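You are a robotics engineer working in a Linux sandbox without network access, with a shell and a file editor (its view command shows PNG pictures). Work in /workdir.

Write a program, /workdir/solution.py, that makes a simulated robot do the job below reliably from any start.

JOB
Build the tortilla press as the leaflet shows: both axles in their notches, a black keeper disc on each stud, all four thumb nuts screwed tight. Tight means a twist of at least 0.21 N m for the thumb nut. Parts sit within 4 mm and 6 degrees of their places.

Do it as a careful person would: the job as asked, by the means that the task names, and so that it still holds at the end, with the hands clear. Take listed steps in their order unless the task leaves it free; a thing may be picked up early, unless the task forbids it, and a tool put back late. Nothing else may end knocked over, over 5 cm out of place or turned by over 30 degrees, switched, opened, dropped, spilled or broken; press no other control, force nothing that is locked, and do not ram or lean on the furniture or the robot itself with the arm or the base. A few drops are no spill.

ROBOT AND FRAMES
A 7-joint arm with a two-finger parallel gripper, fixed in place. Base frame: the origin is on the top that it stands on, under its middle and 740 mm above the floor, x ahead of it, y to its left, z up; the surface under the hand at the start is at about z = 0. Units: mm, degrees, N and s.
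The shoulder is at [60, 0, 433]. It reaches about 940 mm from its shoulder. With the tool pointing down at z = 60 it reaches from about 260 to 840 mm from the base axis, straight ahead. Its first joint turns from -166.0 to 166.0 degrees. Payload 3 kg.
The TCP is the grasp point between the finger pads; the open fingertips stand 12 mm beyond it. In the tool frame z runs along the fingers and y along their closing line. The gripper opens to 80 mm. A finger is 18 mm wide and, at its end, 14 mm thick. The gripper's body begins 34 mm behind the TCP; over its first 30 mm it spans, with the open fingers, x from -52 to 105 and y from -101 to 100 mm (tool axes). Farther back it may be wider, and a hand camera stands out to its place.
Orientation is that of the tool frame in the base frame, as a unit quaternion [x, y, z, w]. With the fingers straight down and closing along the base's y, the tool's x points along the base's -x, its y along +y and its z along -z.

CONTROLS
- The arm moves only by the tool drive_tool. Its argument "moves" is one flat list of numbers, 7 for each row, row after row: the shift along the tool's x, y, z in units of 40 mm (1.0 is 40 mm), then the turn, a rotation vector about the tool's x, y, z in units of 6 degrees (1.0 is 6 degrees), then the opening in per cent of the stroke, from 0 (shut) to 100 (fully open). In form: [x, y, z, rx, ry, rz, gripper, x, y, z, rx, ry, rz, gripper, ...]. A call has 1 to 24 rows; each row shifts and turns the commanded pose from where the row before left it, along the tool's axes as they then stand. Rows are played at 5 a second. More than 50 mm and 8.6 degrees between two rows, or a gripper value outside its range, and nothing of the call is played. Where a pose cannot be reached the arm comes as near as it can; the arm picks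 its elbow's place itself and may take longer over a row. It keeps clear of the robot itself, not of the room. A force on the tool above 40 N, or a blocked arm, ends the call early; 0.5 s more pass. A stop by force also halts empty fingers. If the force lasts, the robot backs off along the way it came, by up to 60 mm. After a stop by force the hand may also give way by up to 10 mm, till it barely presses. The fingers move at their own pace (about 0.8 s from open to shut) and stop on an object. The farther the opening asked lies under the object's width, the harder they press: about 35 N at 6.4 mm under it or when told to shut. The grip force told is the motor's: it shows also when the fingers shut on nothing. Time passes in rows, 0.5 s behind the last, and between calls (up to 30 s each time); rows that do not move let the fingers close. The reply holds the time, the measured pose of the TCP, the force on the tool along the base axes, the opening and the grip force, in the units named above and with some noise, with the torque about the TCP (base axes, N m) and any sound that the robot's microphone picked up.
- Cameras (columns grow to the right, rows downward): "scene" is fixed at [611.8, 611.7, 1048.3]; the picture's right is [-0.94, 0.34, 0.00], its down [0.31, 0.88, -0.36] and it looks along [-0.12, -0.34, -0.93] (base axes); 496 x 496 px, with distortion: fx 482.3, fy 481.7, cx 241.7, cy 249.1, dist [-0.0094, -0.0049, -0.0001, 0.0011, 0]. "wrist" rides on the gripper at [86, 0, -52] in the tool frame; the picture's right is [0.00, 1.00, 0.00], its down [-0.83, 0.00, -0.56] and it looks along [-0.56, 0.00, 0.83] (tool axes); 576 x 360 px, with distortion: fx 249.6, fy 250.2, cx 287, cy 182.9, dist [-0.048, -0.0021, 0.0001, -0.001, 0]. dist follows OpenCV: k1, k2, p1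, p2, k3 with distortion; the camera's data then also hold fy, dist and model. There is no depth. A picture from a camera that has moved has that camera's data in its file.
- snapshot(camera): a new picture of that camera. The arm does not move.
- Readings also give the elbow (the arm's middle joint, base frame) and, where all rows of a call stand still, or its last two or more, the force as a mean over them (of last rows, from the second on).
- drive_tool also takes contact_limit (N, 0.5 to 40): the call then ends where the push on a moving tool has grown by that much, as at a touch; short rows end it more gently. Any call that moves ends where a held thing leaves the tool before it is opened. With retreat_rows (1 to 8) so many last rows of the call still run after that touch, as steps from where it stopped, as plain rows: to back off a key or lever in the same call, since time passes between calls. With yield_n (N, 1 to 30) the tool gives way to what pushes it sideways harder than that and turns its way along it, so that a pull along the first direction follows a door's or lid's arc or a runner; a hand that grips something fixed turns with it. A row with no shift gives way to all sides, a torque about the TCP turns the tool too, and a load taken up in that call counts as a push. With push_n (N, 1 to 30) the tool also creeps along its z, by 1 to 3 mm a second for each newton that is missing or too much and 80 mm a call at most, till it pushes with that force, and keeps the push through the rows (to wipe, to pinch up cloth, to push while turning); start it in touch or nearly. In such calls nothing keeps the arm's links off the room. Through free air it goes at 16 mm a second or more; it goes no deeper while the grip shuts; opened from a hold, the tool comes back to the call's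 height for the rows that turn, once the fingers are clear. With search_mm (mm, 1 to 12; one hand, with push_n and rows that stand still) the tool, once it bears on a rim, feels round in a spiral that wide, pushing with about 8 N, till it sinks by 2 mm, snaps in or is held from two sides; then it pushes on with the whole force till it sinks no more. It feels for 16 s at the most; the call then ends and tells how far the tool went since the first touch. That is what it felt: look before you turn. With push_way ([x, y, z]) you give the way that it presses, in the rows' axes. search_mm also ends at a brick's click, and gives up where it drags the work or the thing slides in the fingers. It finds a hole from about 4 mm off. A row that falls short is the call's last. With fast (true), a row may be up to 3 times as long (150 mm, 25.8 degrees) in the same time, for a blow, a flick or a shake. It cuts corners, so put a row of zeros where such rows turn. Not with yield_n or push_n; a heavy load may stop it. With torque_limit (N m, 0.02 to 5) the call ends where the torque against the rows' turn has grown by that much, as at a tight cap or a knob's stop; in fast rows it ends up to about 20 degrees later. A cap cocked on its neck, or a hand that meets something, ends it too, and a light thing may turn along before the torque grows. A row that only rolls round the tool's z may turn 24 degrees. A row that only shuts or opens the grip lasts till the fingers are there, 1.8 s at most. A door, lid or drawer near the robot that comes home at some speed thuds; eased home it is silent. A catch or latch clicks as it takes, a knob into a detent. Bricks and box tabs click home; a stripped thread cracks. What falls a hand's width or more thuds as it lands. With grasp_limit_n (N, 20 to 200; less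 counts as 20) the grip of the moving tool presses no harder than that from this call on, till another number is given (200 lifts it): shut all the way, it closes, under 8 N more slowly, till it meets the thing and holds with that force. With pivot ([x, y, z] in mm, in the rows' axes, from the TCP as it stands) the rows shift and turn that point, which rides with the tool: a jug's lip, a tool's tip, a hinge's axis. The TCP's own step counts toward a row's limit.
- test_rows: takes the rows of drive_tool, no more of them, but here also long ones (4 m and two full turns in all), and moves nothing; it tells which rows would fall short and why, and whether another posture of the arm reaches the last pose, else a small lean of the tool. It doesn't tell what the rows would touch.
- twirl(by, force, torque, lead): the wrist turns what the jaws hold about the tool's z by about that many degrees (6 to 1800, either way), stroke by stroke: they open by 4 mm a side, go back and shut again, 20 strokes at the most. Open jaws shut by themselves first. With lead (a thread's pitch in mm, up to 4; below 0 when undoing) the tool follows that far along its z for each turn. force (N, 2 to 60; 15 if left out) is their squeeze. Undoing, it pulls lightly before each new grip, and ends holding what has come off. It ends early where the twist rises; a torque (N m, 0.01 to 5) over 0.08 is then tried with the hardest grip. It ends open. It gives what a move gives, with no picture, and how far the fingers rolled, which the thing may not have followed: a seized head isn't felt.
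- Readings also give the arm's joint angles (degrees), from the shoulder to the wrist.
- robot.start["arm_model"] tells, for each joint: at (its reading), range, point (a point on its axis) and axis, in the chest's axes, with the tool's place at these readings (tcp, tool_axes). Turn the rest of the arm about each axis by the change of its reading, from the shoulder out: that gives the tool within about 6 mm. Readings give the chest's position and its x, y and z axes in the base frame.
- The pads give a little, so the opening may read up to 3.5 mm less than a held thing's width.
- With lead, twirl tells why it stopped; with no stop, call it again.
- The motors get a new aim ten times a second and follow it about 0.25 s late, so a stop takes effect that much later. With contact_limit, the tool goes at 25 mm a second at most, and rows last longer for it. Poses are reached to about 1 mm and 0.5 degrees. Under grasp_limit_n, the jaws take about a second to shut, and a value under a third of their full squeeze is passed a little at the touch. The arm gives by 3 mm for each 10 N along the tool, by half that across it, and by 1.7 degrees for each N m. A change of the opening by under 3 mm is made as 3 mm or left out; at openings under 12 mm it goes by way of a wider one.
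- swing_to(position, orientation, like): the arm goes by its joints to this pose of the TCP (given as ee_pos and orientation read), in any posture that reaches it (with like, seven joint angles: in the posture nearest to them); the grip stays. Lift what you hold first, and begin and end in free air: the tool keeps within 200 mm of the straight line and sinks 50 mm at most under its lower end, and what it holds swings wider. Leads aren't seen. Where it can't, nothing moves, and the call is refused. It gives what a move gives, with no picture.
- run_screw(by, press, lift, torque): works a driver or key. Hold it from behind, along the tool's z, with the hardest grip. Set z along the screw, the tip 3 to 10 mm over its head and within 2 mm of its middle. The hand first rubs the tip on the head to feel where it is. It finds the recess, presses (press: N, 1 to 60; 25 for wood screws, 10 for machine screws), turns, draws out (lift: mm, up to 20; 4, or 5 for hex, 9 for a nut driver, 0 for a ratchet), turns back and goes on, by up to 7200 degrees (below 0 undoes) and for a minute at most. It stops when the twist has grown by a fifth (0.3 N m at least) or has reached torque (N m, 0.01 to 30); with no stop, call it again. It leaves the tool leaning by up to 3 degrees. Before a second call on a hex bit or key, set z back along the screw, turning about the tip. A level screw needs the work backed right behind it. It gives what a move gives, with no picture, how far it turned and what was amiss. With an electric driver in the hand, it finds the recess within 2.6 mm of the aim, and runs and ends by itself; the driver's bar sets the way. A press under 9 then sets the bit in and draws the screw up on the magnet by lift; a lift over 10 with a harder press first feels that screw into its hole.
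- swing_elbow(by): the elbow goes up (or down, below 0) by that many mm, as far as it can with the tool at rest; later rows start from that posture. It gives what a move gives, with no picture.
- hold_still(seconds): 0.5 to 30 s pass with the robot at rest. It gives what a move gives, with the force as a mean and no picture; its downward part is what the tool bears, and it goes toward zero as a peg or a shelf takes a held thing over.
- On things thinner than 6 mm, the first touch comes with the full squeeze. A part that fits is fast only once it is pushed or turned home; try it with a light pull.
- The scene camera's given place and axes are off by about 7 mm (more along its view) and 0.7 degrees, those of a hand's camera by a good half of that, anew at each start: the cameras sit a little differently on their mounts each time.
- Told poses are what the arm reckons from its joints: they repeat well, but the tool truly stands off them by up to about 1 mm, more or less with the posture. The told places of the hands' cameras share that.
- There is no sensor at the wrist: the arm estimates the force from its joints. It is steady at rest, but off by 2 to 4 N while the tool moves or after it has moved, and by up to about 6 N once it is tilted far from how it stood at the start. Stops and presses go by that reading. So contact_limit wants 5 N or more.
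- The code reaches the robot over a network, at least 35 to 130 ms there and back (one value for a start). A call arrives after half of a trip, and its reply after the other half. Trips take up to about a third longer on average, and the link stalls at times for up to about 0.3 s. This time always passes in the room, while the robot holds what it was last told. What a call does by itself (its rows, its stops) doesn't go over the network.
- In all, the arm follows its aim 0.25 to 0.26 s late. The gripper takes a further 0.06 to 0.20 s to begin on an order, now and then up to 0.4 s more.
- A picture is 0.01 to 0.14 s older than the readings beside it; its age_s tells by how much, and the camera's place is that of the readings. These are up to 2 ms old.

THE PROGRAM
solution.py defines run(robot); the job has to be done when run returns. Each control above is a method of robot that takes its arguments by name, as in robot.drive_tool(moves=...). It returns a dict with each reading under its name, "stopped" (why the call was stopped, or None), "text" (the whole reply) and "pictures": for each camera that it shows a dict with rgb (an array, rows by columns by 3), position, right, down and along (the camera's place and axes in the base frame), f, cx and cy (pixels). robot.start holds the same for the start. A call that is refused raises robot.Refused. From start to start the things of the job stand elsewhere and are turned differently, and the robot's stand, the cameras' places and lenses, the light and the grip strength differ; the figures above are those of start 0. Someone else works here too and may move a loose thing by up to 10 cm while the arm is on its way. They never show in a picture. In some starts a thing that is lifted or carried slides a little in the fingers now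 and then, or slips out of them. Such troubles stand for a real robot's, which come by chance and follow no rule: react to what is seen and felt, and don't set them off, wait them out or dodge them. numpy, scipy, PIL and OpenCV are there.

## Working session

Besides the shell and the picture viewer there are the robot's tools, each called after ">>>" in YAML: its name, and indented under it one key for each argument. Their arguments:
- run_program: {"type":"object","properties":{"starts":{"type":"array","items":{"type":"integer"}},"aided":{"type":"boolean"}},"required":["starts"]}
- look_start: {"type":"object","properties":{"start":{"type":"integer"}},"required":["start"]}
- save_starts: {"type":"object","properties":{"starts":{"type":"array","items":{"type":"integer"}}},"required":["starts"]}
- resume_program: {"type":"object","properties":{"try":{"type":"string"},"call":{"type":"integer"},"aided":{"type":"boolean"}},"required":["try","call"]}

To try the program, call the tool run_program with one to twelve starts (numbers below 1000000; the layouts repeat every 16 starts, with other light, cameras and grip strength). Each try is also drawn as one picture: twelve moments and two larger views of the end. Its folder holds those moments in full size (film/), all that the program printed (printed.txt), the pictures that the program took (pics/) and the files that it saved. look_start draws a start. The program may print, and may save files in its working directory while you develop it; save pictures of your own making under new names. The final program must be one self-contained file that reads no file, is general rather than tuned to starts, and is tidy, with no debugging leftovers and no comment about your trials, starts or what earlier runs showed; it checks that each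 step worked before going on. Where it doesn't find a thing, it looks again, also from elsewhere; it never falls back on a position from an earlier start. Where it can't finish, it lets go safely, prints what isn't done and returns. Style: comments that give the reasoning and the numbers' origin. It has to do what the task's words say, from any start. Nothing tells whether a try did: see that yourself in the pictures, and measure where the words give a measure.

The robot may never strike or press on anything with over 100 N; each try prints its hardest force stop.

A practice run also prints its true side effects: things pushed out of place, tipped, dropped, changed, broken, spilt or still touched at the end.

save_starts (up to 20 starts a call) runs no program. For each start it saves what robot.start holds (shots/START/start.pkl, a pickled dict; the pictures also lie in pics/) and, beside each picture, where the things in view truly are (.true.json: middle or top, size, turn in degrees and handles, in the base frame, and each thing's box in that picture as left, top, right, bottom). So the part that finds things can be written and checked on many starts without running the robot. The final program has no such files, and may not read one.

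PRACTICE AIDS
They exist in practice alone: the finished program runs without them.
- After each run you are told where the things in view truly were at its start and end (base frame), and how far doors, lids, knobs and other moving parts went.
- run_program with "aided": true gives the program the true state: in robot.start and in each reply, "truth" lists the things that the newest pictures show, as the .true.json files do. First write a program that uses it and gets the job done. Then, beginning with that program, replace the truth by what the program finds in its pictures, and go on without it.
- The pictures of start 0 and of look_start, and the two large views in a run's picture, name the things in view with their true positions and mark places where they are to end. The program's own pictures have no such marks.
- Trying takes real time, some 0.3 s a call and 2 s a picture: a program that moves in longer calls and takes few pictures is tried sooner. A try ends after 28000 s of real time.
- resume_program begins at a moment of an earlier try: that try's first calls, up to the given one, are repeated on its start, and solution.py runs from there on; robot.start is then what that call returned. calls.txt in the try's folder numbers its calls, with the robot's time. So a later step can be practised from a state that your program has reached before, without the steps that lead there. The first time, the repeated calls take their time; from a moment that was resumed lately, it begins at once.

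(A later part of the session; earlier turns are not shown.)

```bash
cd /workdir/dev; cat p5_pick.py | tail -n +331; cat a12.py; cat a13.py
```

```text
    def press(self, but=None):
        """The base with what is built on it, as one thing."""
        press = Thing("base", self.base.pose)
        press.shape = base_shape()
        for thing in self.built():
            if thing is not but:
                press.shape.join(thing.shape, inv(self.base.pose) @ thing.pose)
        return press

    def measure_base(self, view, but=None):
        """The arm is up to 1 mm off its told pose and the base may slide, so it is fitted anew from here."""
        hiding = [thing for thing in (self.arm.held, but) if thing]
        near, wide = self.press(but), self.press(but)
        fit(near, [view], np.array([2, 2, .7, .05, .05, 1]), hiding, (5, 3, 2, 1.5, 1.5))
        fit(wide, [view], np.array([10, 10, .7, .05, .05, 5]), hiding, (16, 12, 8, 5, 3, 2, 1.5, 1.5))
        if near.shown < 100:   # the plate in the fingers can hide all but a stud, too little to go by
            return True
        seen = wide if wide.score > near.score + .05 else near
        print('  base', untwist(inv(self.base.pose) @ seen.pose).round(1).tolist(), '%.2f %.2f' % (near.score, wide.score))  #D
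        if seen.score > .4:
            self.move_base(seen.pose)
        return seen.score > .4

    def refind_base(self):
        """Look for the base from above, where a near look has not shown it."""
        centre = self.base.position
        for roll in (0, 100):
            view = self.view_from(centre, 280, roll)
            survey = Survey([view], centre[:2] - 160, centre[:2] + 160)
            rivals = [self.press() for _ in range(9)]
            for rival, (pose, yaw) in zip(rivals[1:], itertools.product(survey.guesses("base", 0., 4), (0, 180))):
                rival.pose = pose @ flat(yaw=yaw)
            for rival in rivals:
                fit(rival, [view], LYING, [thing for thing in [self.arm.held] if thing], (8, 5, 3, 2, 1.5))
            seen = max(rivals, key=lambda rival: rival.score)
            print('  refound', untwist(inv(self.base.pose) @ seen.pose).round(1).tolist(), '%.2f' % seen.score)  #D
            if seen.score > .5:
                return self.move_base(seen.pose)
        raise Trouble("the press base is not to be seen")

    def aim(self, pose):
        return self.base.pose @ pose @ inv(self.arm.grip)

    def line_up(self, place):
        """Carry the held part to just over its place and line it up there. Returns its pose to be."""
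        arm, thing = self.arm, self.arm.held
        self.measure_grip(arm.look())
        costs = [self.goal_cost(self.aim(pose), arm.gap + 2, place.entry) for pose in place.poses]
        if min(costs) == np.inf:
            raise Trouble(f"the {thing.kind} is held so that it can't be put in place")
        pose = place.poses[np.argmin(costs)]
        for attempt in range(2):
            arm.travel(raised(self.aim(pose), place.entry + 20), self.things())
            arm.play([arm.pose])
            view = arm.look()
            if not self.measure_grip(view):
                raise Trouble(f"it can't be seen how the {thing.kind} lies in the fingers")
            if self.measure_base(view) or attempt:
                break
            self.refind_base()
        points = np.array(KEY_POINTS[thing.kind], float)
        for _ in range(4):   # until a last look shows that the part has not slid on the way
            over, before = raised(self.aim(pose), place.entry + 3), apply(arm.grip, points)
            touched = arm.line(over, 4, 1, contact_limit=8) or arm.settle(over, before)
            if touched:
                arm.line(raised(arm.pose, 8), 4)
            self.measure_grip(arm.look())
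            if not touched and abs(apply(arm.grip, points) - before).max() < .7:
                break
        return pose

    def rock(self, place, pose, direction, width):
        """Rock a part that sticks under a light push, about the place where its side force would vanish."""
        arm = self.arm
        axis = self.base.pose @ pose @ pose_of(np.mean(KEY_POINTS[place.kind], 0))
        here = flat(*np.array(arm.reply["force"]) * [.2, .2, 0]) @ arm.pose   # the arm gives 0.15 mm/N sideways
        yaw = 2 if place.kind == "post" else .7
        way = [axis @ flat(*width * np.sin(6 * np.pi * t) * heading(direction + 90 * t), yaw * np.sin(2 * np.pi * t))
               @ inv(axis) @ here for t in np.arange(1, 25) / 24]
        arm.play(way, push_n=4, push_way=arm.downward())

    def insert(self, place):
        """Set the held part into its place and let go. Returns how far above its seat it stands."""
        arm = self.arm
        for _ in range(3):
            pose = self.line_up(place)
            _mark(self)  #D
            goal = self.aim(pose)
            height = self.lower(goal, place.entry)
            if height > place.entry - 1.5:   # on the stud's tip or a notch's edge
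                arm.play([arm.pose], push_n=4, search_mm=3, push_way=arm.downward())
                print('  felt', str(arm.reply['stopped'])[:60], untwist(inv(goal) @ arm.pose).round(1).tolist())  #D
            for k, width in enumerate((1.5, 2, 2.5, None) if arm.held.shape.drum else (2.5, 2.5, 2.5, None)):
                height = arm.pose[2, 3] - goal[2, 3]
                if height < place.seated:
                    place.thing = self.let_go()
                    place.thing.pose = self.base.pose @ (place.poses[0] if place.thing.shape.drum else pose)
                    return height
                if width is None or height > place.entry - 1.5:
                    break
                self.rock(place, pose, 70 * k - 45, width)
                print('  rocked', untwist(inv(goal) @ arm.pose).round(1).tolist(), arm.reply['force'])  #D
            arm.line(raised(arm.pose, place.entry + 15 - height), 4)
        raise Trouble(f"the {place.kind} would not go into its place")

    def inspect(self, place):
        """Look at a built part. Returns it as seen, or None.

        One picture tells a height badly, so a part that seems out of place is looked at from more sides.
        """
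        arm, views = self.arm, []
        arm.line(arm.within_reach(raised(arm.pose, 45)), 20, 1)
        for roll in (None, 0, 120):
            views.append(arm.look() if roll is None else self.view_from(place.thing.position, 220, roll))
            self.measure_base(views[-1], place.thing)
            best = None
            for pictures in [views] + [views[-1:]] * (len(views) > 1):   # the last alone, if the others show nothing
                rivals = [Thing(place.kind, raised(place.thing.pose, dz))
                          for dz in {0., place.rise, place.entry / 3, place.entry * 2 / 3}]
                for seen in () if best else rivals:
                    fit(seen, pictures, place.spread, self.things(place.thing), (6, 4, 3, 2, 1.5, 1.5))
                    near = norm((seen.position - place.thing.position)[:2]) < 6
                    if near and seen.score > (best.score if best else .45):
                        best, seen.witnesses = seen, pictures
            print('  placed', best and untwist(inv(place.thing.pose) @ best.pose).round(1).tolist(), best and '%.2f' % best.score)  #D
            if best and place.holds(best):
                break
        return best

    # ---- the nuts

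    def over_nut(self, place, rise):
        """Bring the open fingers round a nut that stands this far above its seat."""
        arm = self.arm
        arm.opening = WIDTH["nut"] + 10
        roll = min((0, 40, -40, 80), key=lambda roll: round(self.goal_cost(
            tool_at(*polar(place.thing.position), place.thing.position[2] + 16, roll), 40, 20) / 20, 0))

        def tool():   # the fingertips stay 4 mm above the disc
            return tool_at(*polar(place.thing.position), place.thing.position[2] + rise + 4 + FINGERTIP, roll)

        for attempt in range(2):
            arm.travel(raised(tool(), 45), self.things())
            arm.play([arm.pose])
            if self.measure_base(arm.look(), place.thing if rise else None) or attempt:
                break
            self.refind_base()
        arm.line(raised(tool(), 16), 8, 1)
        arm.settle(raised(tool(), 16))
        if arm.line(tool(), 2, 1, contact_limit=8):
            arm.line(raised(tool(), 30), 8)
            raise Trouble("the fingers did not get round the nut")
        arm.settle(tool())

    def run_down(self, place, rise):
        """Twirl a nut down its thread till the twist rises. Returns whether it did."""
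        arm = self.arm
        self.over_nut(place, rise)
        wrist = arm.reply["joint angles"][6]
        for _ in range(4):   # a call makes about three turns, and the nut needs six or seven
            stopped = arm.note(self.robot.twirl(by=1800, lead=PITCH, torque=SNUG))
            arm.opening = arm.gap
            height = arm.pose[2, 3] - FINGERTIP - 4 - place.thing.position[2]
            print('  twirled h %.1f' % height, stopped, arm.reply.get('fingers rolled'), arm.reply.get('strokes'))  #D
            if stopped:
                break
            arm.line(raised(arm.pose, max(0, 1.5 - height)), 4)   # the hand sinks faster than the nut does
        arm.line(raised(arm.pose, 30), 8)
        back = wrist - arm.reply["joint angles"][6]   # twirling may leave the last joint next to its stop
        arm.play([arm.pose @ flat(yaw=turn) for turn in np.linspace(0, back, int(abs(back) / 20) + 2)[1:]])
        return bool(stopped) and "twist" in stopped

    def tighten(self, place):
        """The arm tells torques only to 0.2 N m, so the pads serve as a slipping clutch instead."""
        arm = self.arm
        self.over_nut(place, 0)
        arm.fingers(0, grasp_limit_n=CLUTCH)
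        if abs(arm.gap - WIDTH["nut"]) < 4:
            start = arm.pose
            stopped = arm.play([start @ flat(yaw=3 * k) for k in range(1, 16)], torque_limit=.6)
            print('  tighten', arm.gap, arm.reply['gripper_force'], arm.reply['ft_torque'][2], 'turned %.0f' % untwist(inv(start) @ arm.pose)[5], stopped)  #D
            place.done = True
        arm.fingers(WIDTH["nut"] + 10, grasp_limit_n=200)
        arm.line(raised(arm.pose, 30), 8)

    # ---- the order of things

    def make_room(self, thing):
        """Set aside a loose part that keeps the fingers off this one. Returns whether there was one."""
        corners = thing.corners().reshape(-1, 3)
        near = sorted(self.without(thing).loose, key=lambda other: other.distance(corners).min())
        near = [other for other in near[:4] if other.distance(corners).min() < 100]
        for group in [[other] for other in near] + [near] * (len(near) > 1):
            plan = self.without(*group).plan_aside(thing) and next(filter(None, map(self.plan_aside, group)), None)
            if plan:
                self.shift(plan)
                return True
        return False

    def fetch(self, place):
        """Take a part for this place into the fingers, by way of a better spot if it lies badly."""
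        for _ in range(6):
            things = [thing for thing in self.loose if thing.kind == place.kind]
            if not things:
                raise Moved(f"there is no {place.kind} in sight", self.base.position)
            thing = max(things, key=lambda thing: len(thing.witnesses))   # one that has tipped over is seen to first
            plan = None if thing.witnesses else self.plan_for(things, place)
            slanted = not plan or plan.grasp.slant > 12
            if place.kind == "plate" and slanted and not thing.witnesses and self.draw_near(thing):
                continue
            cost = plan.cost if plan else np.inf
            detour = cost > AWKWARD and self.plan_aside(thing, cost - 15)
            if detour:
                self.shift(detour)
                continue
            plan = plan or self.plan_for(things, place)
            if plan:
                return self.take(plan)
            if not (self.make_room(thing) or thing.shape.drum and not thing.witnesses and self.slide_out(thing)):
                self.loose.remove(thing)   # it may have been seen wrongly
                lost = Fell if self.arm.drops else Moved
                raise lost(f"there is no room for the fingers at the {place.kind}", thing.position)
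        raise Trouble(f"the {place.kind} could not be brought within good reach")

    def clear_round_press(self):
        """Discs and nuts that the built press would hem in are moved to a free spot beforehand."""
        for thing in [thing for thing in self.loose if thing.shape.drum]:
            later = self.without(*(other for other in self.loose if not other.shape.drum))
            toward = (thing.position - self.base.position) * [1, 1, 0]
            later.base = Thing("base", flat(*3 * toward / norm(toward)) @ self.base.pose)   # building shifts it so far
            later.places = places()
            for place in later.places[:5]:
                place.thing = Thing(place.kind, later.base.pose @ place.poses[0])
            plan = later.plan(thing, self.free_spots(thing))
            cost = plan.cost if plan else np.inf
            plan = cost > AWKWARD and thing in self.loose and self.plan_aside(thing, cost - 12)
            if plan:
                print('  early', thing.kind, thing.position.round().tolist(), '%.0f' % cost)  #D
                self.shift(plan)
        self.cleared = True

    def put(self, place):
        self.fetch(place)
        place.rise = self.insert(place)

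    def check(self, place):
        """See that a part sits in its place, with a nut run down first; if not, it is a loose part again."""
        snug = place.kind != "nut" or self.run_down(place, place.rise)
        seen = self.inspect(place)
        if seen and place.holds(seen) and snug:
            place.done = place.kind != "nut"
            place.sits = True
        elif seen and place.kind == "nut":
            place.rise = max(0., seen.position[2] - place.thing.position[2])
            raise Trouble("the nut is not down on its disc yet")
        else:
            where, place.thing = place.thing.position, None
            self.loose += [seen] if seen else []
            self.arm.drops += 1
            raise Fell(f"the {place.kind} does not sit in its place", where)

    def persist(self, action, finished, tries=10):
        """Repeat an action till it has worked, looking for parts that were moved or dropped in between."""
        lost = None
        for _ in range(tries):
            _mark(self)  #D
            if finished() or self.arm.reply["t"] > PATIENCE and not self.arm.held:
                return
            try:
                if self.arm.held:
                    self.set_aside()
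                    self.refind_base()   # the failed try may have pushed it
                if lost and any(self.missing(kind) for kind in PARTS):
                    self.arm.fingers(60)
                    if isinstance(lost, Fell):
                        self.hunt(self.views_round(lost.where), lost.where)
                    self.search(lost.where[None] * [1, 1, 0])
                lost = None
                action()
            except (Trouble, self.robot.Refused) as trouble:
                print("   ", trouble)
                lost = trouble if isinstance(trouble, Moved) else lost

    def review(self):
        """A last look at the whole press from two sides; a part that is seen out of place is not done."""
        views = []
        for roll in (0, 120):
            views.append(self.view_from(self.base.position + [0, 0, 60], 230, roll))
            self.measure_base(views[-1])
        for place in self.places:
            seen = Thing(place.kind, place.thing.pose)
            fit(seen, views, place.spread, self.things(place.thing), (6, 4, 3, 2, 1.5, 1.5))
            print('  review', place.kind, untwist(inv(place.thing.pose) @ seen.pose).round(1).tolist(), '%.2f' % seen.score)  #D
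            place.done &= seen.score < SURE or place.holds(seen)

    def build(self):
        self.persist(self.survey, lambda: self.trays, 2)
        if not self.leaflet:
            raise Trouble("the bench could not be surveyed")
        self.persist(self.clear_round_press, lambda: self.cleared, 4)
        for place in self.places:
            print(place.name)
            self.persist(lambda: self.check(place) if place.thing else self.put(place), lambda: place.sits, 16)
            if not place.sits:
                raise Trouble(f"the {place.name} could not be put in place")
        for place in self.places:
            self.persist(lambda: self.tighten(place), lambda: place.done, 4)
        self.review()

    def withdraw(self):
        """Put down whatever is held, if need be just where it is, and take the hand clear."""
        arm = self.arm
        self.persist(lambda: None, lambda: not arm.held, 3)
        if arm.held:
            arm.line(raised(arm.pose, -arm.pose[2, 3]), 4, contact_limit=6)
            self.let_go()
        arm.line(arm.within_reach(raised(arm.pose, 40)), 8, contact_limit=15)
        arm.travel(arm.within_reach(raised(arm.pose, max(0, 280 - arm.pose[2, 3]))), self.things())
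from dbg import *
for name in ('032_start132','032_start116'):
    U=Run(name); job=U.job(124); arm=job.arm
    post=min(job.loose,key=lambda t:norm(t.position-[277,105,0]))
    t0=time.time(); p=job.plan_aside(post); print(p.cost,untwist(p.grasp.pose@inv(DOWN)).round(),p.grasp.slant,roll_of(p.tool()),p.target[:3,3],'shift',(arm.within_reach(p.tool()@flat(z=-75))-p.tool()@flat(z=-75))[:3,3],time.time()-t0)
    v=U.V[133]; arm.pose=v.tool; job.loose.remove(post); arm.held=post; arm.grip=inv(raised(v.tool,-24))@post.pose; arm.gap=45.8
    goal=raised(flat(733.5,244.7,4,45.5)@inv(arm.grip),40); t0=time.time()
    try:
        way=arm.route(goal,job.things()); b=arm.body()
        print(' '.join(f'{T[:3,3].round().astype(int).tolist()}r{roll_of(T):.0f}c{b.clearance(T,job.things()):.0f}' for T in way[::2]))
    except Trouble as e: print(e)
    print(time.time()-t0)
from dbg import *
# long contact-limited moves = lines that were shifted for reach
for name in sorted(os.path.basename(d) for d in glob.glob('/workdir/runs/03[02]_start*')):
    L=pickle.load(open(f'/workdir/runs/{name}/log.pkl','rb')); last=L[0][2]; out=[]
    for i,(n,k,r) in enumerate(L):
        if not isinstance(r,dict) or 'ee_pos' not in r: continue
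        d=norm(np.subtract(r['ee_pos'],last['ee_pos'])[:2])
        if k.get('contact_limit') and d>45 and n=='drive_tool': out.append((i,k['contact_limit'],round(d),np.round(last['ee_pos']).astype(int).tolist()))
        last=r
    print(name,out)
```

```bash
cd /workdir/dev; cat p4_job.py
```

```text
# -------------------------------------------------------------------------------------- the job

PARTS = {"plate": 1, "yoke": 1, "lever": 1, "post": 2, "disc": 4, "nut": 4}
TRAYS = 2
WIDTH = {"yoke": 36., "plate": 26., "post": 32., "lever": 25., "disc": 40., "nut": 30.}
KEY_POINTS = {"yoke": [(0, -66, 0), (0, 66, 0)], "plate": [(-86, -53, 22), (-86, 53, 22)],
              "post": [(0, 7, 0), (0, 7, 64)], "lever": [(96, -31, 11), (96, 31, 11)],
              "disc": [(0, 0, 0)], "nut": [(0, 0, 0)]}
PITCH = 1.25   # of an M8 thread
SNUG = .25     # N m: over the 0.21 asked for, and within what even a weak grip passes on
CLUTCH = 36.   # N: with this squeeze the pads slip on a nut at about 0.4 N m
AWKWARD = 30.  # the cost of a grasp from which on a detour is worth its while
HOOK_GAP = 38  # the bar takes up 32 mm between fingers slanted by 25 degrees
TIPS = range(-40, 41, 10)   # how far the hand may tip about its closing line
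SLIDING = np.array([1, 0, 1, 0, 1, 0])   # the tool's axes along and about which a part can slip on flat pads
PATIENCE = 4000   # s: well over twice what the job takes, so that no hopeless search goes on for ever
SURE = .55     # a true fit scores 0.7 and more, clutter under 0.45


class Place:
    """Where a part belongs, in the base's frame, and how far above that it first meets anything."""

    def __init__(self, kind, name, x, y, z, entry, yaws=(0,)):
        self.kind, self.name, self.entry = kind, name, entry
        self.seated = 9 if kind == "nut" else 1.5   # a nut slides on only as far as the stud's plain tip
        self.poses = [flat(x, y, z, yaw) for yaw in yaws]
        # For a fit: a round part is bound to its stud, which makes its height tell from one picture.
        self.spread = np.array([.5, .5, 5, 2, 2, 1] if SHAPES[kind].drum else [3.] * 6)
        self.thing, self.rise = None, 0.   # the part that was put there, and how far above its seat
        self.sits = self.done = False

    def holds(self, seen):
        """Whether a part, as seen, is well within the 4 mm and 6 degrees that are allowed."""
        off = untwist(inv(self.thing.pose) @ seen.pose)
        return norm(off[:3]) < 3.2 and norm(off[3:]) < 5


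def places():
    """The leaflet's steps 2 to 7. The posts' notches face each other; the lever lies on the bar."""
    studs = [(stud, f"{'tall' if stud in TALL_STUDS else 'short'} stud {i % 2 + 1}", z)
             for i, (stud, z) in enumerate(zip(SHORT_STUDS + TALL_STUDS, (62, 62, 96, 96)))]
    round_ = range(0, 360, 15)
    return ([Place("yoke", "hinge yoke", -104, 0, BASE_TOP, 47, (0, 180)),
             Place("plate", "top plate", -18, 0, BASE_TOP, 14),
             Place("post", "lever post 1", 104, -37, 32, 85, (180,)),
             Place("post", "lever post 2", 104, 37, 32, 85),
             Place("lever", "press lever", 8, 0, 80, 16)]
            + [Place("disc", f"keeper disc on {name}", *stud, z, STUD_TOP[stud] - z, round_)
               for stud, name, z in studs]
            + [Place("nut", f"thumb nut on {name}", *stud, z + 9, STUD_TOP[stud] - z - 9, round_)
               for stud, name, z in studs])


class Grasp:
    """A way to hold a part. `pose` is the tool's in the part's frame once the pads lie flat on it.

    For reach or room the tool may come slanted across the closing line, or swivelled round its
    own z: the pads then square the part up.
    """

    def __init__(self, pose, width, cost, slant=0, swivel=0):
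        self.pose, self.width, self.slant = pose, width, abs(slant)
        self.coming = pose @ twist([0, 0, 0, slant, 0, swivel])
        askew = np.radians(np.hypot(slant, swivel))
        self.span = (width + 19 * np.sin(askew)) / np.cos(askew)   # between pads some 19 mm across
        self.cost = cost + abs(slant) / 2 + abs(swivel) / 2


def pinch(x, y, z, yaw, tip):
    """The tool at a point of a part, tipped about its closing line, which keeps the pads flat."""
    return flat(x, y, z, yaw) @ DOWN @ twist([0, 0, 0, 0, tip, 0])


def tips_below(width, tip, slant):
    """How far a fingertip's lowest corner lies under the TCP; a finger is 18 mm wide and 14 mm thick."""
    tip, slant = np.radians([abs(tip), abs(slant)])
    return FINGERTIP * np.cos(tip) + 9 * np.sin(tip) + (width / 2 + 14) * np.sin(slant)


def grasps(kind):
    """From above, for a part that stands upright."""
    # A spot is x, y, the TCP's height, the fingertips' least height, the tool's yaw, width, cost.
    slants = swivels = (0,)
    if kind == "yoke":      # on a block, across it or along it; the bridge between them is too low
        spots = [(0, y, 18, 1.2, yaw, 36, abs(y) / 20) for y in (-66, -44, 44, 66, -74, 74) for yaw in (90, -90)]
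        spots += [(0, y, 18, 10, yaw, 52.6, 6) for y in (-57.5, 57.5) for yaw in (0, 180)]
        slants = range(-20, 21, 10)
    elif kind == "plate":   # on the bar, near the centre of mass
        spots = [(8, y, 34.5, 21.5, yaw, 26, abs(y) / 2.5) for y in (-24, -12, 0, 12, 24) for yaw in (90, -90)]
        slants = range(-25, 26, 5)
    elif kind == "post":    # high up, so that the stud comes through below the hand's body
        spots = [(0, 2, 57, 0, yaw, 32, 0) for yaw in (90, -90)] + [(0, 0, 57, 0, yaw, 46, 3) for yaw in (0, 180)]
        slants, swivels = range(-20, 21, 5), range(-30, 31, 10)
    elif kind == "lever":   # with one end under the camera, which tells where it is in the fingers
        spots = [(x, 0, 14, 1.2, yaw, 25, cost) for x, yaw, cost in ((30, 180, 0), (-30, 0, 5), (-50, 0, 8))]
    else:                   # as deep as may be, or shallow enough to stay over a tray's rim
        depths = {"disc": ((1.2, 0), (3.5, 8), (5.7, 20)), "nut": ((2.5, 0), (6, 3), (10, 15))}[kind]
        spots = [(0, 0, 0, tips, yaw, WIDTH[kind], cost) for yaw in range(0, 360, 15) for tips, cost in depths]
        spots += [(*(x * heading(yaw))[:2], 0, depths[0][0], yaw, WIDTH[kind], 7)   # off the pads' middle, for room
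                  for yaw in range(0, 360, 15) for x in (-4, 4)]
    for (x, y, z, tips, yaw, width, cost), tip, slant, swivel in itertools.product(spots, TIPS, slants, swivels):
        if width < 40 or np.hypot(slant, swivel) < 6:   # held the long way, a part would stay wedged askew
            yield Grasp(pinch(x, y, max(z, tips + tips_below(width, tip, slant)), yaw, tip), width,
                        cost + abs(tip) / (2 if SHAPES[kind].drum else 4), slant, swivel)


def rescues(kind):
    """From any side, and shallow ones too, for a part that has toppled or lies in a tight place."""
    # A spot is x, y, z, the tool's yaw, width, cost.
    if kind == "post":
        heights = (7, 19, 32, 45, 57)
        spots = [(0, y, z, 90, 32, abs(y) / 4) for y in (0, -16, 16) for z in heights]
        spots += [(x, 0, z, 0, 46, 1 + abs(x) / 3) for x in (0, -11, 11) for z in heights]
    elif kind == "yoke":
        spots = [(x, y, z, 0, 52.6, abs(x) / 3) for x in (0, -12, 12) for y in (-57.5, 57.5) for z in (18, 24)]
        spots += [(0, y, z, 90, 36, abs(z - 13) / 3) for y in (-76, -58, -40, 40, 58, 76) for z in (13, 5, 21)]
    elif kind == "lever":
        spots = [(x, 0, z, 0, 25, abs(x) / 10 + abs(z - 11) / 3) for x in range(-95, 80, 24) for z in (11, 3, 19)]
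    elif kind == "plate":
        spots = [(8, y, 37, 90, 26, abs(y) / 2.5) for y in (-36, -18, 0, 18, 36)]
    else:
        height = SHAPES[kind].drum[1]
        spots = [(0, 0, z, yaw, WIDTH[kind], abs(z - height / 2) / 2)
                 for z in (height / 2, height + 4) for yaw in range(0, 180, 15)]
    part = Thing(kind, flat(z=500))   # high over the table, so that only the part itself is in the way
    for (x, y, z, yaw, width, cost), side, tip in itertools.product(spots, (0, 180), range(-175, 180, 10)):
        for slant in (0, -20, 20) if width < 40 and kind != "nut" else (0,):
            grasp = Grasp(pinch(x, y, z, yaw + side, tip), width, 10 + cost, slant)
            if body_at(round(grasp.span + 8)).clearance(part.pose @ grasp.coming, [part]) > 1.5:
                yield grasp
    if part.shape.drum:   # in a narrow gap every degree counts, so the steps are filled in at random
        low, high = [0, -55, -5, -5, 1.5], [360, 55, 5, 5, height - 5]
        for yaw, tip, slant, x, tips in np.random.default_rng(0).uniform(low, high, (4000, 5)):
            tool = pinch(*(x * heading(yaw))[:2], tips + tips_below(WIDTH[kind], tip, slant), yaw, tip)
            yield Grasp(tool, WIDTH[kind], 10 + abs(x) / 2 + 8 * tips / height + abs(tip) / 8, slant)
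    if kind == "post":   # lying alongside something, it can still be taken by its ends
        for x, z, side, tip in itertools.product((0, -7, 7), (0, -7, 7), (0, 180), range(-175, 180, 10)):
            grasp = Grasp(twist([0, 0, 32, 90, 0, 0]) @ pinch(x, 0, z, side, tip), 64, 25 + np.hypot(x, z) / 3)
            if body_at(72).clearance(part.pose @ grasp.coming, [part]) > 1.5:
                yield grasp


def hooks():
    """The fingers astride the plate's bar, slanted, and so deep that the lower one just meets the plate."""
    fingers = box_edges(hand_boxes(HOOK_GAP)[[0, 2]])
    for y, yaw, tip, slant in itertools.product((-24, -12, 0, 12, 24), (90, -90), TIPS, range(-30, 31, 5)):
        tool = pinch(8, y, 33, yaw, tip) @ twist([0, 0, 0, slant, 0, 0])
        back = (apply(tool, fingers)[:, 2].min() - 19.5) / tool[2, 2]
        yield Grasp(tool @ flat(z=-back), HOOK_GAP - 10, abs(y) / 2.5 + abs(tip) / 4 + abs(slant) / 2)


def pressings(height):
    """The shut fingers on the middle of a round part. Leaning, they touch with an edge, 9 mm off their middle."""
    for tip, yaw in itertools.product((0, -15, 15, -30, 30), range(0, 360, 15)):
        yield Grasp(pinch(0, 0, height, yaw, tip) @ flat(9 * np.sign(tip), 0, -FINGERTIP), 0, abs(tip) / 2)


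@functools.lru_cache(None)
def ways_to_hold(kind, all_round):
    """The best first."""
    return sorted([*grasps(kind), *(rescues(kind) if all_round else ())], key=lambda grasp: grasp.cost)


class Plan:
    def __init__(self, cost, thing, grasp, opening, target=None):
        self.cost, self.thing, self.grasp, self.opening, self.target = cost, thing, grasp, opening, target

    def tool(self):
        return self.thing.pose @ self.grasp.coming


def crowding(clearance):
    """The cost of coming near things: none from 14 mm on."""
    return max(0., 14 - clearance) ** 2 / 10


def leaning(tool):
    """The cost of a hand that leans far: the arm tells forces badly then."""
    return max(0., tilt_of(tool) - 45) / 2


def awry(pose):
    """The cost of setting a part down on an edge; far more on another face, which only leads to another try."""
    angle = np.degrees(np.arccos(np.clip(pose[2, 2], -1, 1)))
    return angle / 4 if angle < 60 else angle


def uprights(thing):
    """A toppled part may be set on an edge, if it settles on its foot from there."""
    safe = {"post": (15,), "yoke": (20, 35), "disc": (20, 40), "nut": (20, 35)}   # well short of tipping over
    leans = safe.get(thing.kind, ()) if thing.witnesses else ()
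    return FACES[:1] + [twist([0, 0, 0, 0, side * lean, 0]) for lean in leans for side in (-1, 1)]


def flanks(thing):
    """Its other faces."""
    return RESTS[thing.kind][1:] if thing.witnesses and not thing.shape.drum else []


class Job:
    def __init__(self, robot):
        self.robot, self.arm = robot, Arm(robot)
        self.stand = Thing("stand", np.eye(4))
        self.base = self.leaflet = None
        self.trays, self.loose = [], []
        self.failed = []   # poses of the tool at which a grasp went wrong
        self.phantoms = []   # places where a part that seemed to have fallen there was not to be seen from near by
        self.palette = {kind: [] for kind in PARTS}   # the parts' colours in today's light
        self.places = places()
        self.cleared = False   # whether the small parts are out of the press's way
        self.random = np.random.default_rng(0)

    # ---- what is known

    def built(self):
        return [place.thing for place in self.places if place.thing]

    def things(self, but=None):
        known = [self.stand, self.base, self.leaflet] + self.trays + self.loose + self.built()
        return [thing for thing in known if thing and thing is not but]

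    def missing(self, kind):
        return PARTS[kind] - sum(thing.kind == kind for thing in self.loose + self.built() + [self.arm.held] if thing)

    def move_base(self, pose):
        for thing in self.built():
            thing.pose = pose @ inv(self.base.pose) @ thing.pose
        self.base.pose = pose

    def bench(self):
        """The corners of the stretch of table that is known to be there: what the trays and the base stand on."""
        corners = np.vstack([thing.corners().reshape(-1, 3) for thing in self.trays + [self.base]])
        return cv2.convexHull(corners[:, :2].astype(np.float32))[:, 0]

    def floor(self, points, things=()):
        """The height of the table or the tray, or of these things, under each point."""
        heights = np.zeros(len(points))
        for tray in self.trays:
            heights[(abs(apply(inv(tray.pose), points)[:, :2]) < [150, 160]).all(1)] = TRAY_FLOOR
        for thing in things:
            local = apply(inv(thing.pose), points)[:, :2]
            for low, high in thing.shape.boxes:
                if (high - low)[:2].min() > 20:   # nothing comes to rest on a stud or an axle
                    under = ((local > low[:2]) & (local < high[:2])).all(1)
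                    heights[under] = np.maximum(heights[under], thing.position[2] + high[2])
        return heights

    def refit(self, thing, views):
        """Fit a loose part as lying flat, or as tipped (on a tray's rim) where that is clearly better."""
        others, reaches = self.things(thing), (9, 6, 4, 3, 2, 1.5)
        if thing.witnesses:   # one picture does not tell all of a free pose, but the score is the new pictures' alone
            fit(thing, thing.witnesses + views, FREE, others, reaches[1:])
            return fit(thing, views, np.full(6, .2), others, (2, 1.5))
        z = self.floor(thing.position[None], [self.base] + self.built())[0]
        level = Thing(thing.kind, flat(*thing.position[:2], z, yaw_of(thing.pose)))
        fit(level, views, LYING, others, reaches)
        fit(thing, views, ASKEW, others, reaches)
        foot = apply(thing.pose, box_edges(thing.shape.boxes))
        propped = tilt_of(thing.pose) > 5 and min(other.distance(foot).min() for other in others) < 2
        sunk = (self.floor(foot) - foot[:, 2]).max() > 3
        if sunk or thing.score < level.score + (.03 if propped else .25):
            thing.pose, thing.score = level.pose, level.score

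    def plausible(self, thing, views):
        """A candidate has to be within reach, seen sharply enough, and must not stand in something known."""
        extent = apply(thing.pose, thing.shape.face * 1.2)
        if thing.kind == "lever" and not np.any([view.sees(extent) for view in views], 0).all():
            return False   # it takes both ends to tell which has the axle
        inside = apply(thing.pose, inside_of(thing.shape, 200))
        grain = min(view.grain(thing.position) for view in views)
        return (150 < polar(thing.position)[0] < 1000 and grain < (2.6 if thing.shape.drum else 6)
                and (inside[:, 2] > self.floor(inside, [self.base]) - 5).all()   # it may well stand round a stud
                and all(other.distance(inside).min() > -1 - Body.MARGIN.get(other.kind, 0)
                        for other in self.things(self.base) if other.kind != "tray"))

    def discover(self, views, low, high):
        """Search a patch of the table for the parts that are not accounted for."""
        survey = Survey(views, low, high, self.things())
        for kind in PARTS:
            for thing in survey.find(kind, self.missing(kind) + 4) if self.missing(kind) > 0 else ():
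                near = survey.best_views(thing)
                if thing.score > SURE - .2 and near and self.floor(thing.position[None], [self.base])[0] <= TRAY_FLOOR:
                    self.refit(thing, near)
                    if self.missing(kind) > 0 and thing.score > SURE and self.plausible(thing, near):
                        self.palette[kind] += [view.colours(thing, self.things()) for view in near]
                        self.loose.append(thing)
                        survey.others.append(thing)
                        survey.layers.clear()

    def hunt(self, views, centre, expected=()):
        """The same round a place where a part fell: it may lean on something, or have toppled."""
        for kind in PARTS:
            if self.missing(kind) > 0 and self.palette[kind]:
                floor = functools.partial(self.floor, things=[self.base] + self.built() + self.loose)
                hunt = Hunt(kind, self.palette[kind], views, centre, self.things(), floor)
                seats = [self.base.pose @ place.poses[0] for place in self.places
                         if place.kind == kind and not place.thing]
                found = hunt.find(self.random, seats[:1] + [thing.pose for thing in expected if thing.kind == kind])
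                found = [thing for thing in found if thing.score > SURE and self.plausible(thing, views)
                         and sum(norm(thing.position - phantom) < 40 for phantom in self.phantoms) < 2]
                print('  hunt', kind, centre.round().tolist(), [(apply(t.pose, middle_of(t.shape)).round().tolist(), t.pose[2, :3].round(2).tolist(), round(t.score, 2), round(t.shown), round(float(t.like), 2)) for t in found[:3]])  #D
                if found:
                    self.adopt(found[0], views)

    def adopt(self, thing, views):
        """Take note of a part that was found after a fall. It may even have dropped right into a place."""
        for place in self.places:
            for pose in place.poses if place.kind == thing.kind and not place.thing else ():
                off = untwist(inv(self.base.pose @ pose) @ thing.pose)
                if norm(off[:2]) < 3 and off[2] < place.seated + 2 and norm(off[3:]) < 9:
                    place.thing, place.rise = Thing(thing.kind, self.base.pose @ pose), max(0., off[2])
                    return
        self.loose.append(thing)
        level = copy.copy(thing)
        self.refit(level, views)
        if thing.pose[2, 2] > np.cos(np.radians(6)) and abs(level.position - thing.position).max() < 2.5:
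            thing.pose = level.pose
        else:
            thing.witnesses = views

    def observe(self, view, centre):
        """Bring the loose parts round a place up to date: someone may have moved them."""
        for thing in list(self.loose):
            top = apply(thing.pose, thing.shape.point[thing.shape.search])
            others = self.things(thing)
            if view.sees(top, others).mean() > .6 and view.grain(top).min() < 1.3:
                self.refit(thing, [view])
                if thing.score < (.35 if thing.witnesses else SURE):   # a toppled part shows few edges
                    self.loose.remove(thing)
        self.discover([view], centre[:2] - 200, centre[:2] + 200)

    # ---- looking round

    def view_from(self, target, z, roll, tip=0):
        """A wrist picture of the target, from the TCP height z, with the tool at this roll."""
        tool = tool_at(*polar(target), z, roll) @ twist([0, 0, 0, 0, tip, 0])
        ray = tool[:3, :3] @ CAMERA[:3, :3] @ [0, -.15, 1]  # a little above the picture's middle: no fingers
        eye = apply(tool, CAMERA[:3, 3])
        tool[:2, 3] += (target - eye - ray * (target[2] - eye[2]) / ray[2])[:2]
        tool, body = self.arm.within_reach(tool), self.arm.body()
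        while tool[2, 3] < SAFE_Z and not (body.clearance(tool, self.things()) > 20
                                           and self.arm.reaches(tool, self.things())):
            tool = self.arm.within_reach(raised(tool, 25))
        self.arm.travel(tool, self.things())
        return self.arm.look()

    def views_round(self, spot):
        """Three pictures of a place from well apart, never quite the same. Near the robot they look inward."""
        rolls = (100, 185, -100) if polar(spot)[0] < 330 else (0, 110, -100 if polar(spot)[0] > 650 else 185)
        return [self.view_from(spot * [1, 1, 0], 210, roll + self.random.uniform(-4, 10), self.random.uniform(-10, 10))
                for roll in rolls]

    def search(self, around):
        """Look for the parts that are not accounted for, outward from some places.

        The hand keeps to the known stretch of table: a wall may stand anywhere beyond it.
        """
        bench = self.bench()
        ticks = range(-800, 801, 160)
        spots = [apply(self.base.pose, np.array([x, y, 0.])) for x in ticks for y in ticks]
        spots = [spot for spot in spots if cv2.pointPolygonTest(bench, spot[:2].tolist(), True) > -130
                 and 180 < polar(spot)[0] < 950
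                 and all(thing.distance(spot[None] + [0, 0, 70])[0] > 0 for thing in (self.stand, self.leaflet))]
        spots.sort(key=lambda spot: norm(spot - around, axis=1).min())
        # From a second side, what was hidden or glaring shows. Near the robot the camera has to look inward.
        views = []
        for spot, side in [(spot, side) for group in (around, spots) for side in (0, 1) for spot in group]:
            if not any(self.missing(kind) for kind in PARTS):
                return
            try:
                views.append(self.view_from(spot, 200, 100 if side else 180 if polar(spot)[0] < 330 else 0))
            except Trouble:   # the pictures of the spots round it overlap
                continue
            self.observe(views[-1], spot)
            if side and self.arm.drops:   # what fell may have rolled away, or knocked something over
                showing = [view for view in views if view.sees(spot[None])[0]]
                self.hunt(sorted(showing, key=lambda view: view.grain(spot))[:3], spot)
            print('  searched', spot.round().tolist(), side, {k: self.missing(k) for k in PARTS if self.missing(k)})  #D
        self.phantoms.clear()   # with nothing found elsewhere, they deserve another look

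    def scene_view(self):
        return View(self.robot.snapshot(camera="scene")["pictures"]["scene"])

    def find_base(self):
        """The scene camera says where to look; the wrist camera has to confirm it."""
        scene = self.scene_view()
        middle = scene.eye - scene.pose[:3, 2] * scene.eye[2] / scene.pose[2, 2]
        survey = Survey([scene], middle[:2] - 600, middle[:2] + 600, [self.stand])
        spots = [thing.position for thing in survey.find("base", 6, 0., (8, 5, 3, 2, 1.5))[:2]]
        spots += [middle] + [middle + 250 * heading(a) for a in range(0, 360, 90)]
        for spot in spots:
            view = self.view_from(spot, SAFE_Z, 0)
            found = Survey([view], spot[:2] - 300, spot[:2] + 300, [self.stand]).find("base", 3, 0., (6, 4, 3, 2, 1.5))
            if found and found[0].score > SURE:
                self.base = found[0]
                return view
        raise Trouble("the press base was not found")

    def find_leaflet(self, views):
        """Any long edge is a candidate, so many are tried, and the best has to fit very well."""
        centre = self.base.position
        for angle in range(0, 450, 90):
            around = Survey(views, centre[:2] - 600, centre[:2] + 600, self.things())
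            found = around.find("leaflet", 40, 0., (8, 5, 3, 2, 1.5))
            if found and found[0].score > .8:
                self.leaflet = found[0]
                return
            views = views[:4] + [self.view_from(centre + 250 * heading(angle), SAFE_Z, roll) for roll in (0, 150)]
        raise Trouble("the leaflet was not found, so the arm can't be kept clear of it")

    def calibrate(self, views):
        """Fit the base and the camera's mount together. The table is at z = 0 to about 1 mm.

        One picture can mistake the base's ends for each other, so both ways round are tried.
        """
        spread, reaches = np.array([20, 20, .2, .02, .02, 20]), (6, 5, 4, 3, 2, 1.5, 1.5)
        rivals = [Thing("base", flat(*self.base.position[:2], 0, yaw_of(self.base.pose) + yaw)) for yaw in (180, 0)]
        mounts = [fit(rival, views, spread, (), reaches, mount=self.arm.mount) for rival in rivals]
        self.base, self.arm.mount = max(zip(rivals, mounts), key=lambda pair: pair[0].score)
        print('  calibrated', [round(rival.score, 2) for rival in rivals])  #D
        for view in views:
            view.pose = view.told @ twist(self.arm.mount)

    def find_trays(self, views):
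        """From afar a tray's low rim is faint, so each candidate is looked at from near. Returns those pictures."""
        centre, near = self.base.position, []
        around = Survey(views, centre[:2] - 600, centre[:2] + 600, self.things())
        for tray in around.find("tray", 5, 0., (6, 4, 3, 2, 1.5)):
            apart = (norm(tray.position - centre) > 200
                     and all(norm(tray.position - other.position) > 280 for other in self.trays))
            if len(self.trays) < TRAYS and apart and tray.score > SURE - .15:
                near += [self.view_from(tray.position, 300, roll) for roll in (90, 0)]
                tray.pose = flat(*tray.position[:2], 0, yaw_of(tray.pose))
                fit(tray, near[-2:], LYING, self.things(), (8, 5, 3, 2, 1.5))
                print('  tray', tray.position.round().tolist(), round(tray.score, 2))  #D
                self.trays += [tray] * (tray.score > SURE)
        return near

    def survey(self):
        """Find everything on the table, starting afresh."""
        arm = self.arm
        self.base = self.leaflet = None
        arm.fingers(80)
        arm.line(arm.within_reach(raised(arm.pose, max(0, SAFE_Z - arm.pose[2, 3]))))
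        view = self.find_base()
        centre = self.base.position.copy()
        views = [view] + [self.view_from(centre, SAFE_Z, roll) for roll in (90, 180, -90)]
        self.calibrate(views)
        self.find_leaflet(views)
        # Nearer and tipped views tell the mount's shift from its turn.
        views += [self.view_from(centre + [0, 0, BASE_TOP], 190, roll, tip)
                  for roll, tip in ((-90, 0), (0, 20), (90, -15), (180, 10))]
        self.calibrate(views)
        views += self.find_trays(views)
        if len(self.trays) < TRAYS:
            views += self.find_trays([self.scene_view()])
        for tray in self.trays:   # in few pictures, the rim's shaded inside can pass for its outside
            fit(tray, views, LYING, self.things(tray), (8, 5, 3, 2, 1.5))
            print('  tray', tray.position.round().tolist(), round(tray.score, 2))  #D
        self.discover(views, self.bench().min(0) - 150, self.bench().max(0) + 150)
        self.search(np.array([thing.position * [1, 1, 0] for thing in self.trays + [self.base]]))
```

```bash
cd /workdir/dev; export OMP_NUM_THREADS=1 OPENBLAS_NUM_THREADS=1; cat dbg.py; cat f1.py; time python a12.py; ls /workdir/runs | tail -14; ls /workdir/runs/032_start132 | head -20
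```

```text
from lay import *
from replay import Replay
from lay import _load
class Lazy:
    def __init__(s,R,mount):
        s.R,s.mount,s.idx,s.c=R,mount,{},{}; last=R.start
        for i,(n,k,r) in enumerate(R.log):
            if isinstance(r,dict) and 'finger_gap' in r: last=r
            if n=='snapshot' and k['camera']=='wrist': s.idx[i]=last
    def __iter__(s): return iter(s.idx)
    def __contains__(s,i): return i in s.idx
    def items(s): return ((i,s[i]) for i in s.idx)
    def __getitem__(s,i):
        if i not in s.c:
            v=s.c[i]=View(s.R.reply(i)['pictures']['wrist'],s.mount,s.idx[i].get('finger_gap',80)); v.n=i; v.last=s.idx[i]
        return s.c[i]
class Run:
    def __init__(s,name):
        s.name=name; s.R=Replay(name); s.states,am,cp=pickle.load(open(f'/workdir/runs/{name}/states.pkl','rb'))
        s.mount=np.array(s.states[max(s.states)]['mount']); s.V=Lazy(s.R,s.mount)
        s.start=dict(s.R.start,arm_model=am); s.start['chest position']=cp
    def job(s,n,after=False):
        k=min([m for m in s.states if m>=n] or [max(s.states)]) if after else max(m for m in s.states if m<=n)
        r=R(); r.start=s.start; job=Job(r); _load(job,s.states[k]); return job
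    def calls(s,a,b):
        for i in range(a,b):
            n,k,r=s.R.log[i]
            if n=='snapshot': print(i,'look'); continue
            print(i,n,len(k.get('moves',[]))//7,{x:y for x,y in k.items() if x not in('moves','push_way','like','orientation','position')},r['ee_pos'],r['finger_gap'],r['force'],(r['stopped'] or '')[:70])
from lay import *
_mark=lambda j:0
for s in map(int,sys.argv[1:]):
    job=layout(s); out=[]; t0=time.time()
    for t in job.loose:
        if tilt_of(t.pose)<5 or t.kind=='lever': t.pose=flat(*t.position[:2],job.floor(t.position[None])[0],yaw_of(t.pose))
    def desc(p):
        c=Body(p.opening).clearance(p.tool(),job.things(p.thing))
        return f'{p.thing.kind}{p.cost:.0f}'+(f'(c{c:.0f})' if c<6 else '')+''.join(f'{n}{v:.0f}' for n,v in zip('tsw',(tilt_of(p.grasp.pose),*untwist(inv(p.grasp.pose)@p.grasp.coming)[[3,5]])) if abs(v)>1)+('L' if p.grasp.width>45 else '')
    a=job.arm
    def grasp(p):
        out.append(desc(p)); job.loose.remove(p.thing); a.held=p.thing; a.grip=inv(p.grasp.pose); a.gap=p.grasp.width; a.pose=raised(p.tool(),25); job.bring_in()
    a.play=lambda poses,**k: out.append('in%d%s'%(20*len(poses),(poses[-1][:2,3]-a.pose[:2,3]).round().astype(int).tolist() if poses else ''))
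    def line(goal,*x,**k): a.pose=goal
    def aside(target=None):
        a.held.pose=target; out.append(f'->{a.held.position[:2].round().astype(int).tolist()}'); job.loose.append(a.held); a.held=None
    def come(p): out.append('hook%.0f'%tilt_of(p.tool())); a.pose=p.tool(); job.failed.append(np.eye(4)); return True
    job.take=grasp; job.come_down=come; a.line=line; a.fingers=lambda *x,**k:out.append('drag'); job.set_aside=aside
    job.clear_round_press(); out.append('|')
    for place in job.places:
        try: job.fetch(place)
        except Trouble as e: out.append(f'**{e}**')
        a.held=None; place.thing=Thing(place.kind,job.base.pose@place.poses[0])
    print(s,' '.join(out),'%.0fs'%(time.time()-t0),flush=True)
21.359689915676476 [  0.   0.  57.   0. -10.   0.] 5 -70.02033211974921 [732.6 245.2   4. ] shift [157.1  87.9   0. ] 1.5433783531188965
there is no clear way for the arm
5.873366832733154
21.28893673692794 [  0.   0.  57.   0. -10.   0.] 5 -70.06298498129257 [732.7 245.9   4. ] shift [157.1  87.8   0. ] 1.5425610542297363
there is no clear way for the arm
5.864378452301025
031_start98
031_start99
032_start105
032_start106
032_start107
032_start108
032_start109
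032_start111
032_start113
032_start115
032_start116
032_start118
032_start124
032_start132
calls.txt
debug.txt
film
film.png
log.pkl
pics
printed.txt
solution.py
states.pkl
real	0m15.313s
user	0m15.209s
sys	0m0.088s
```

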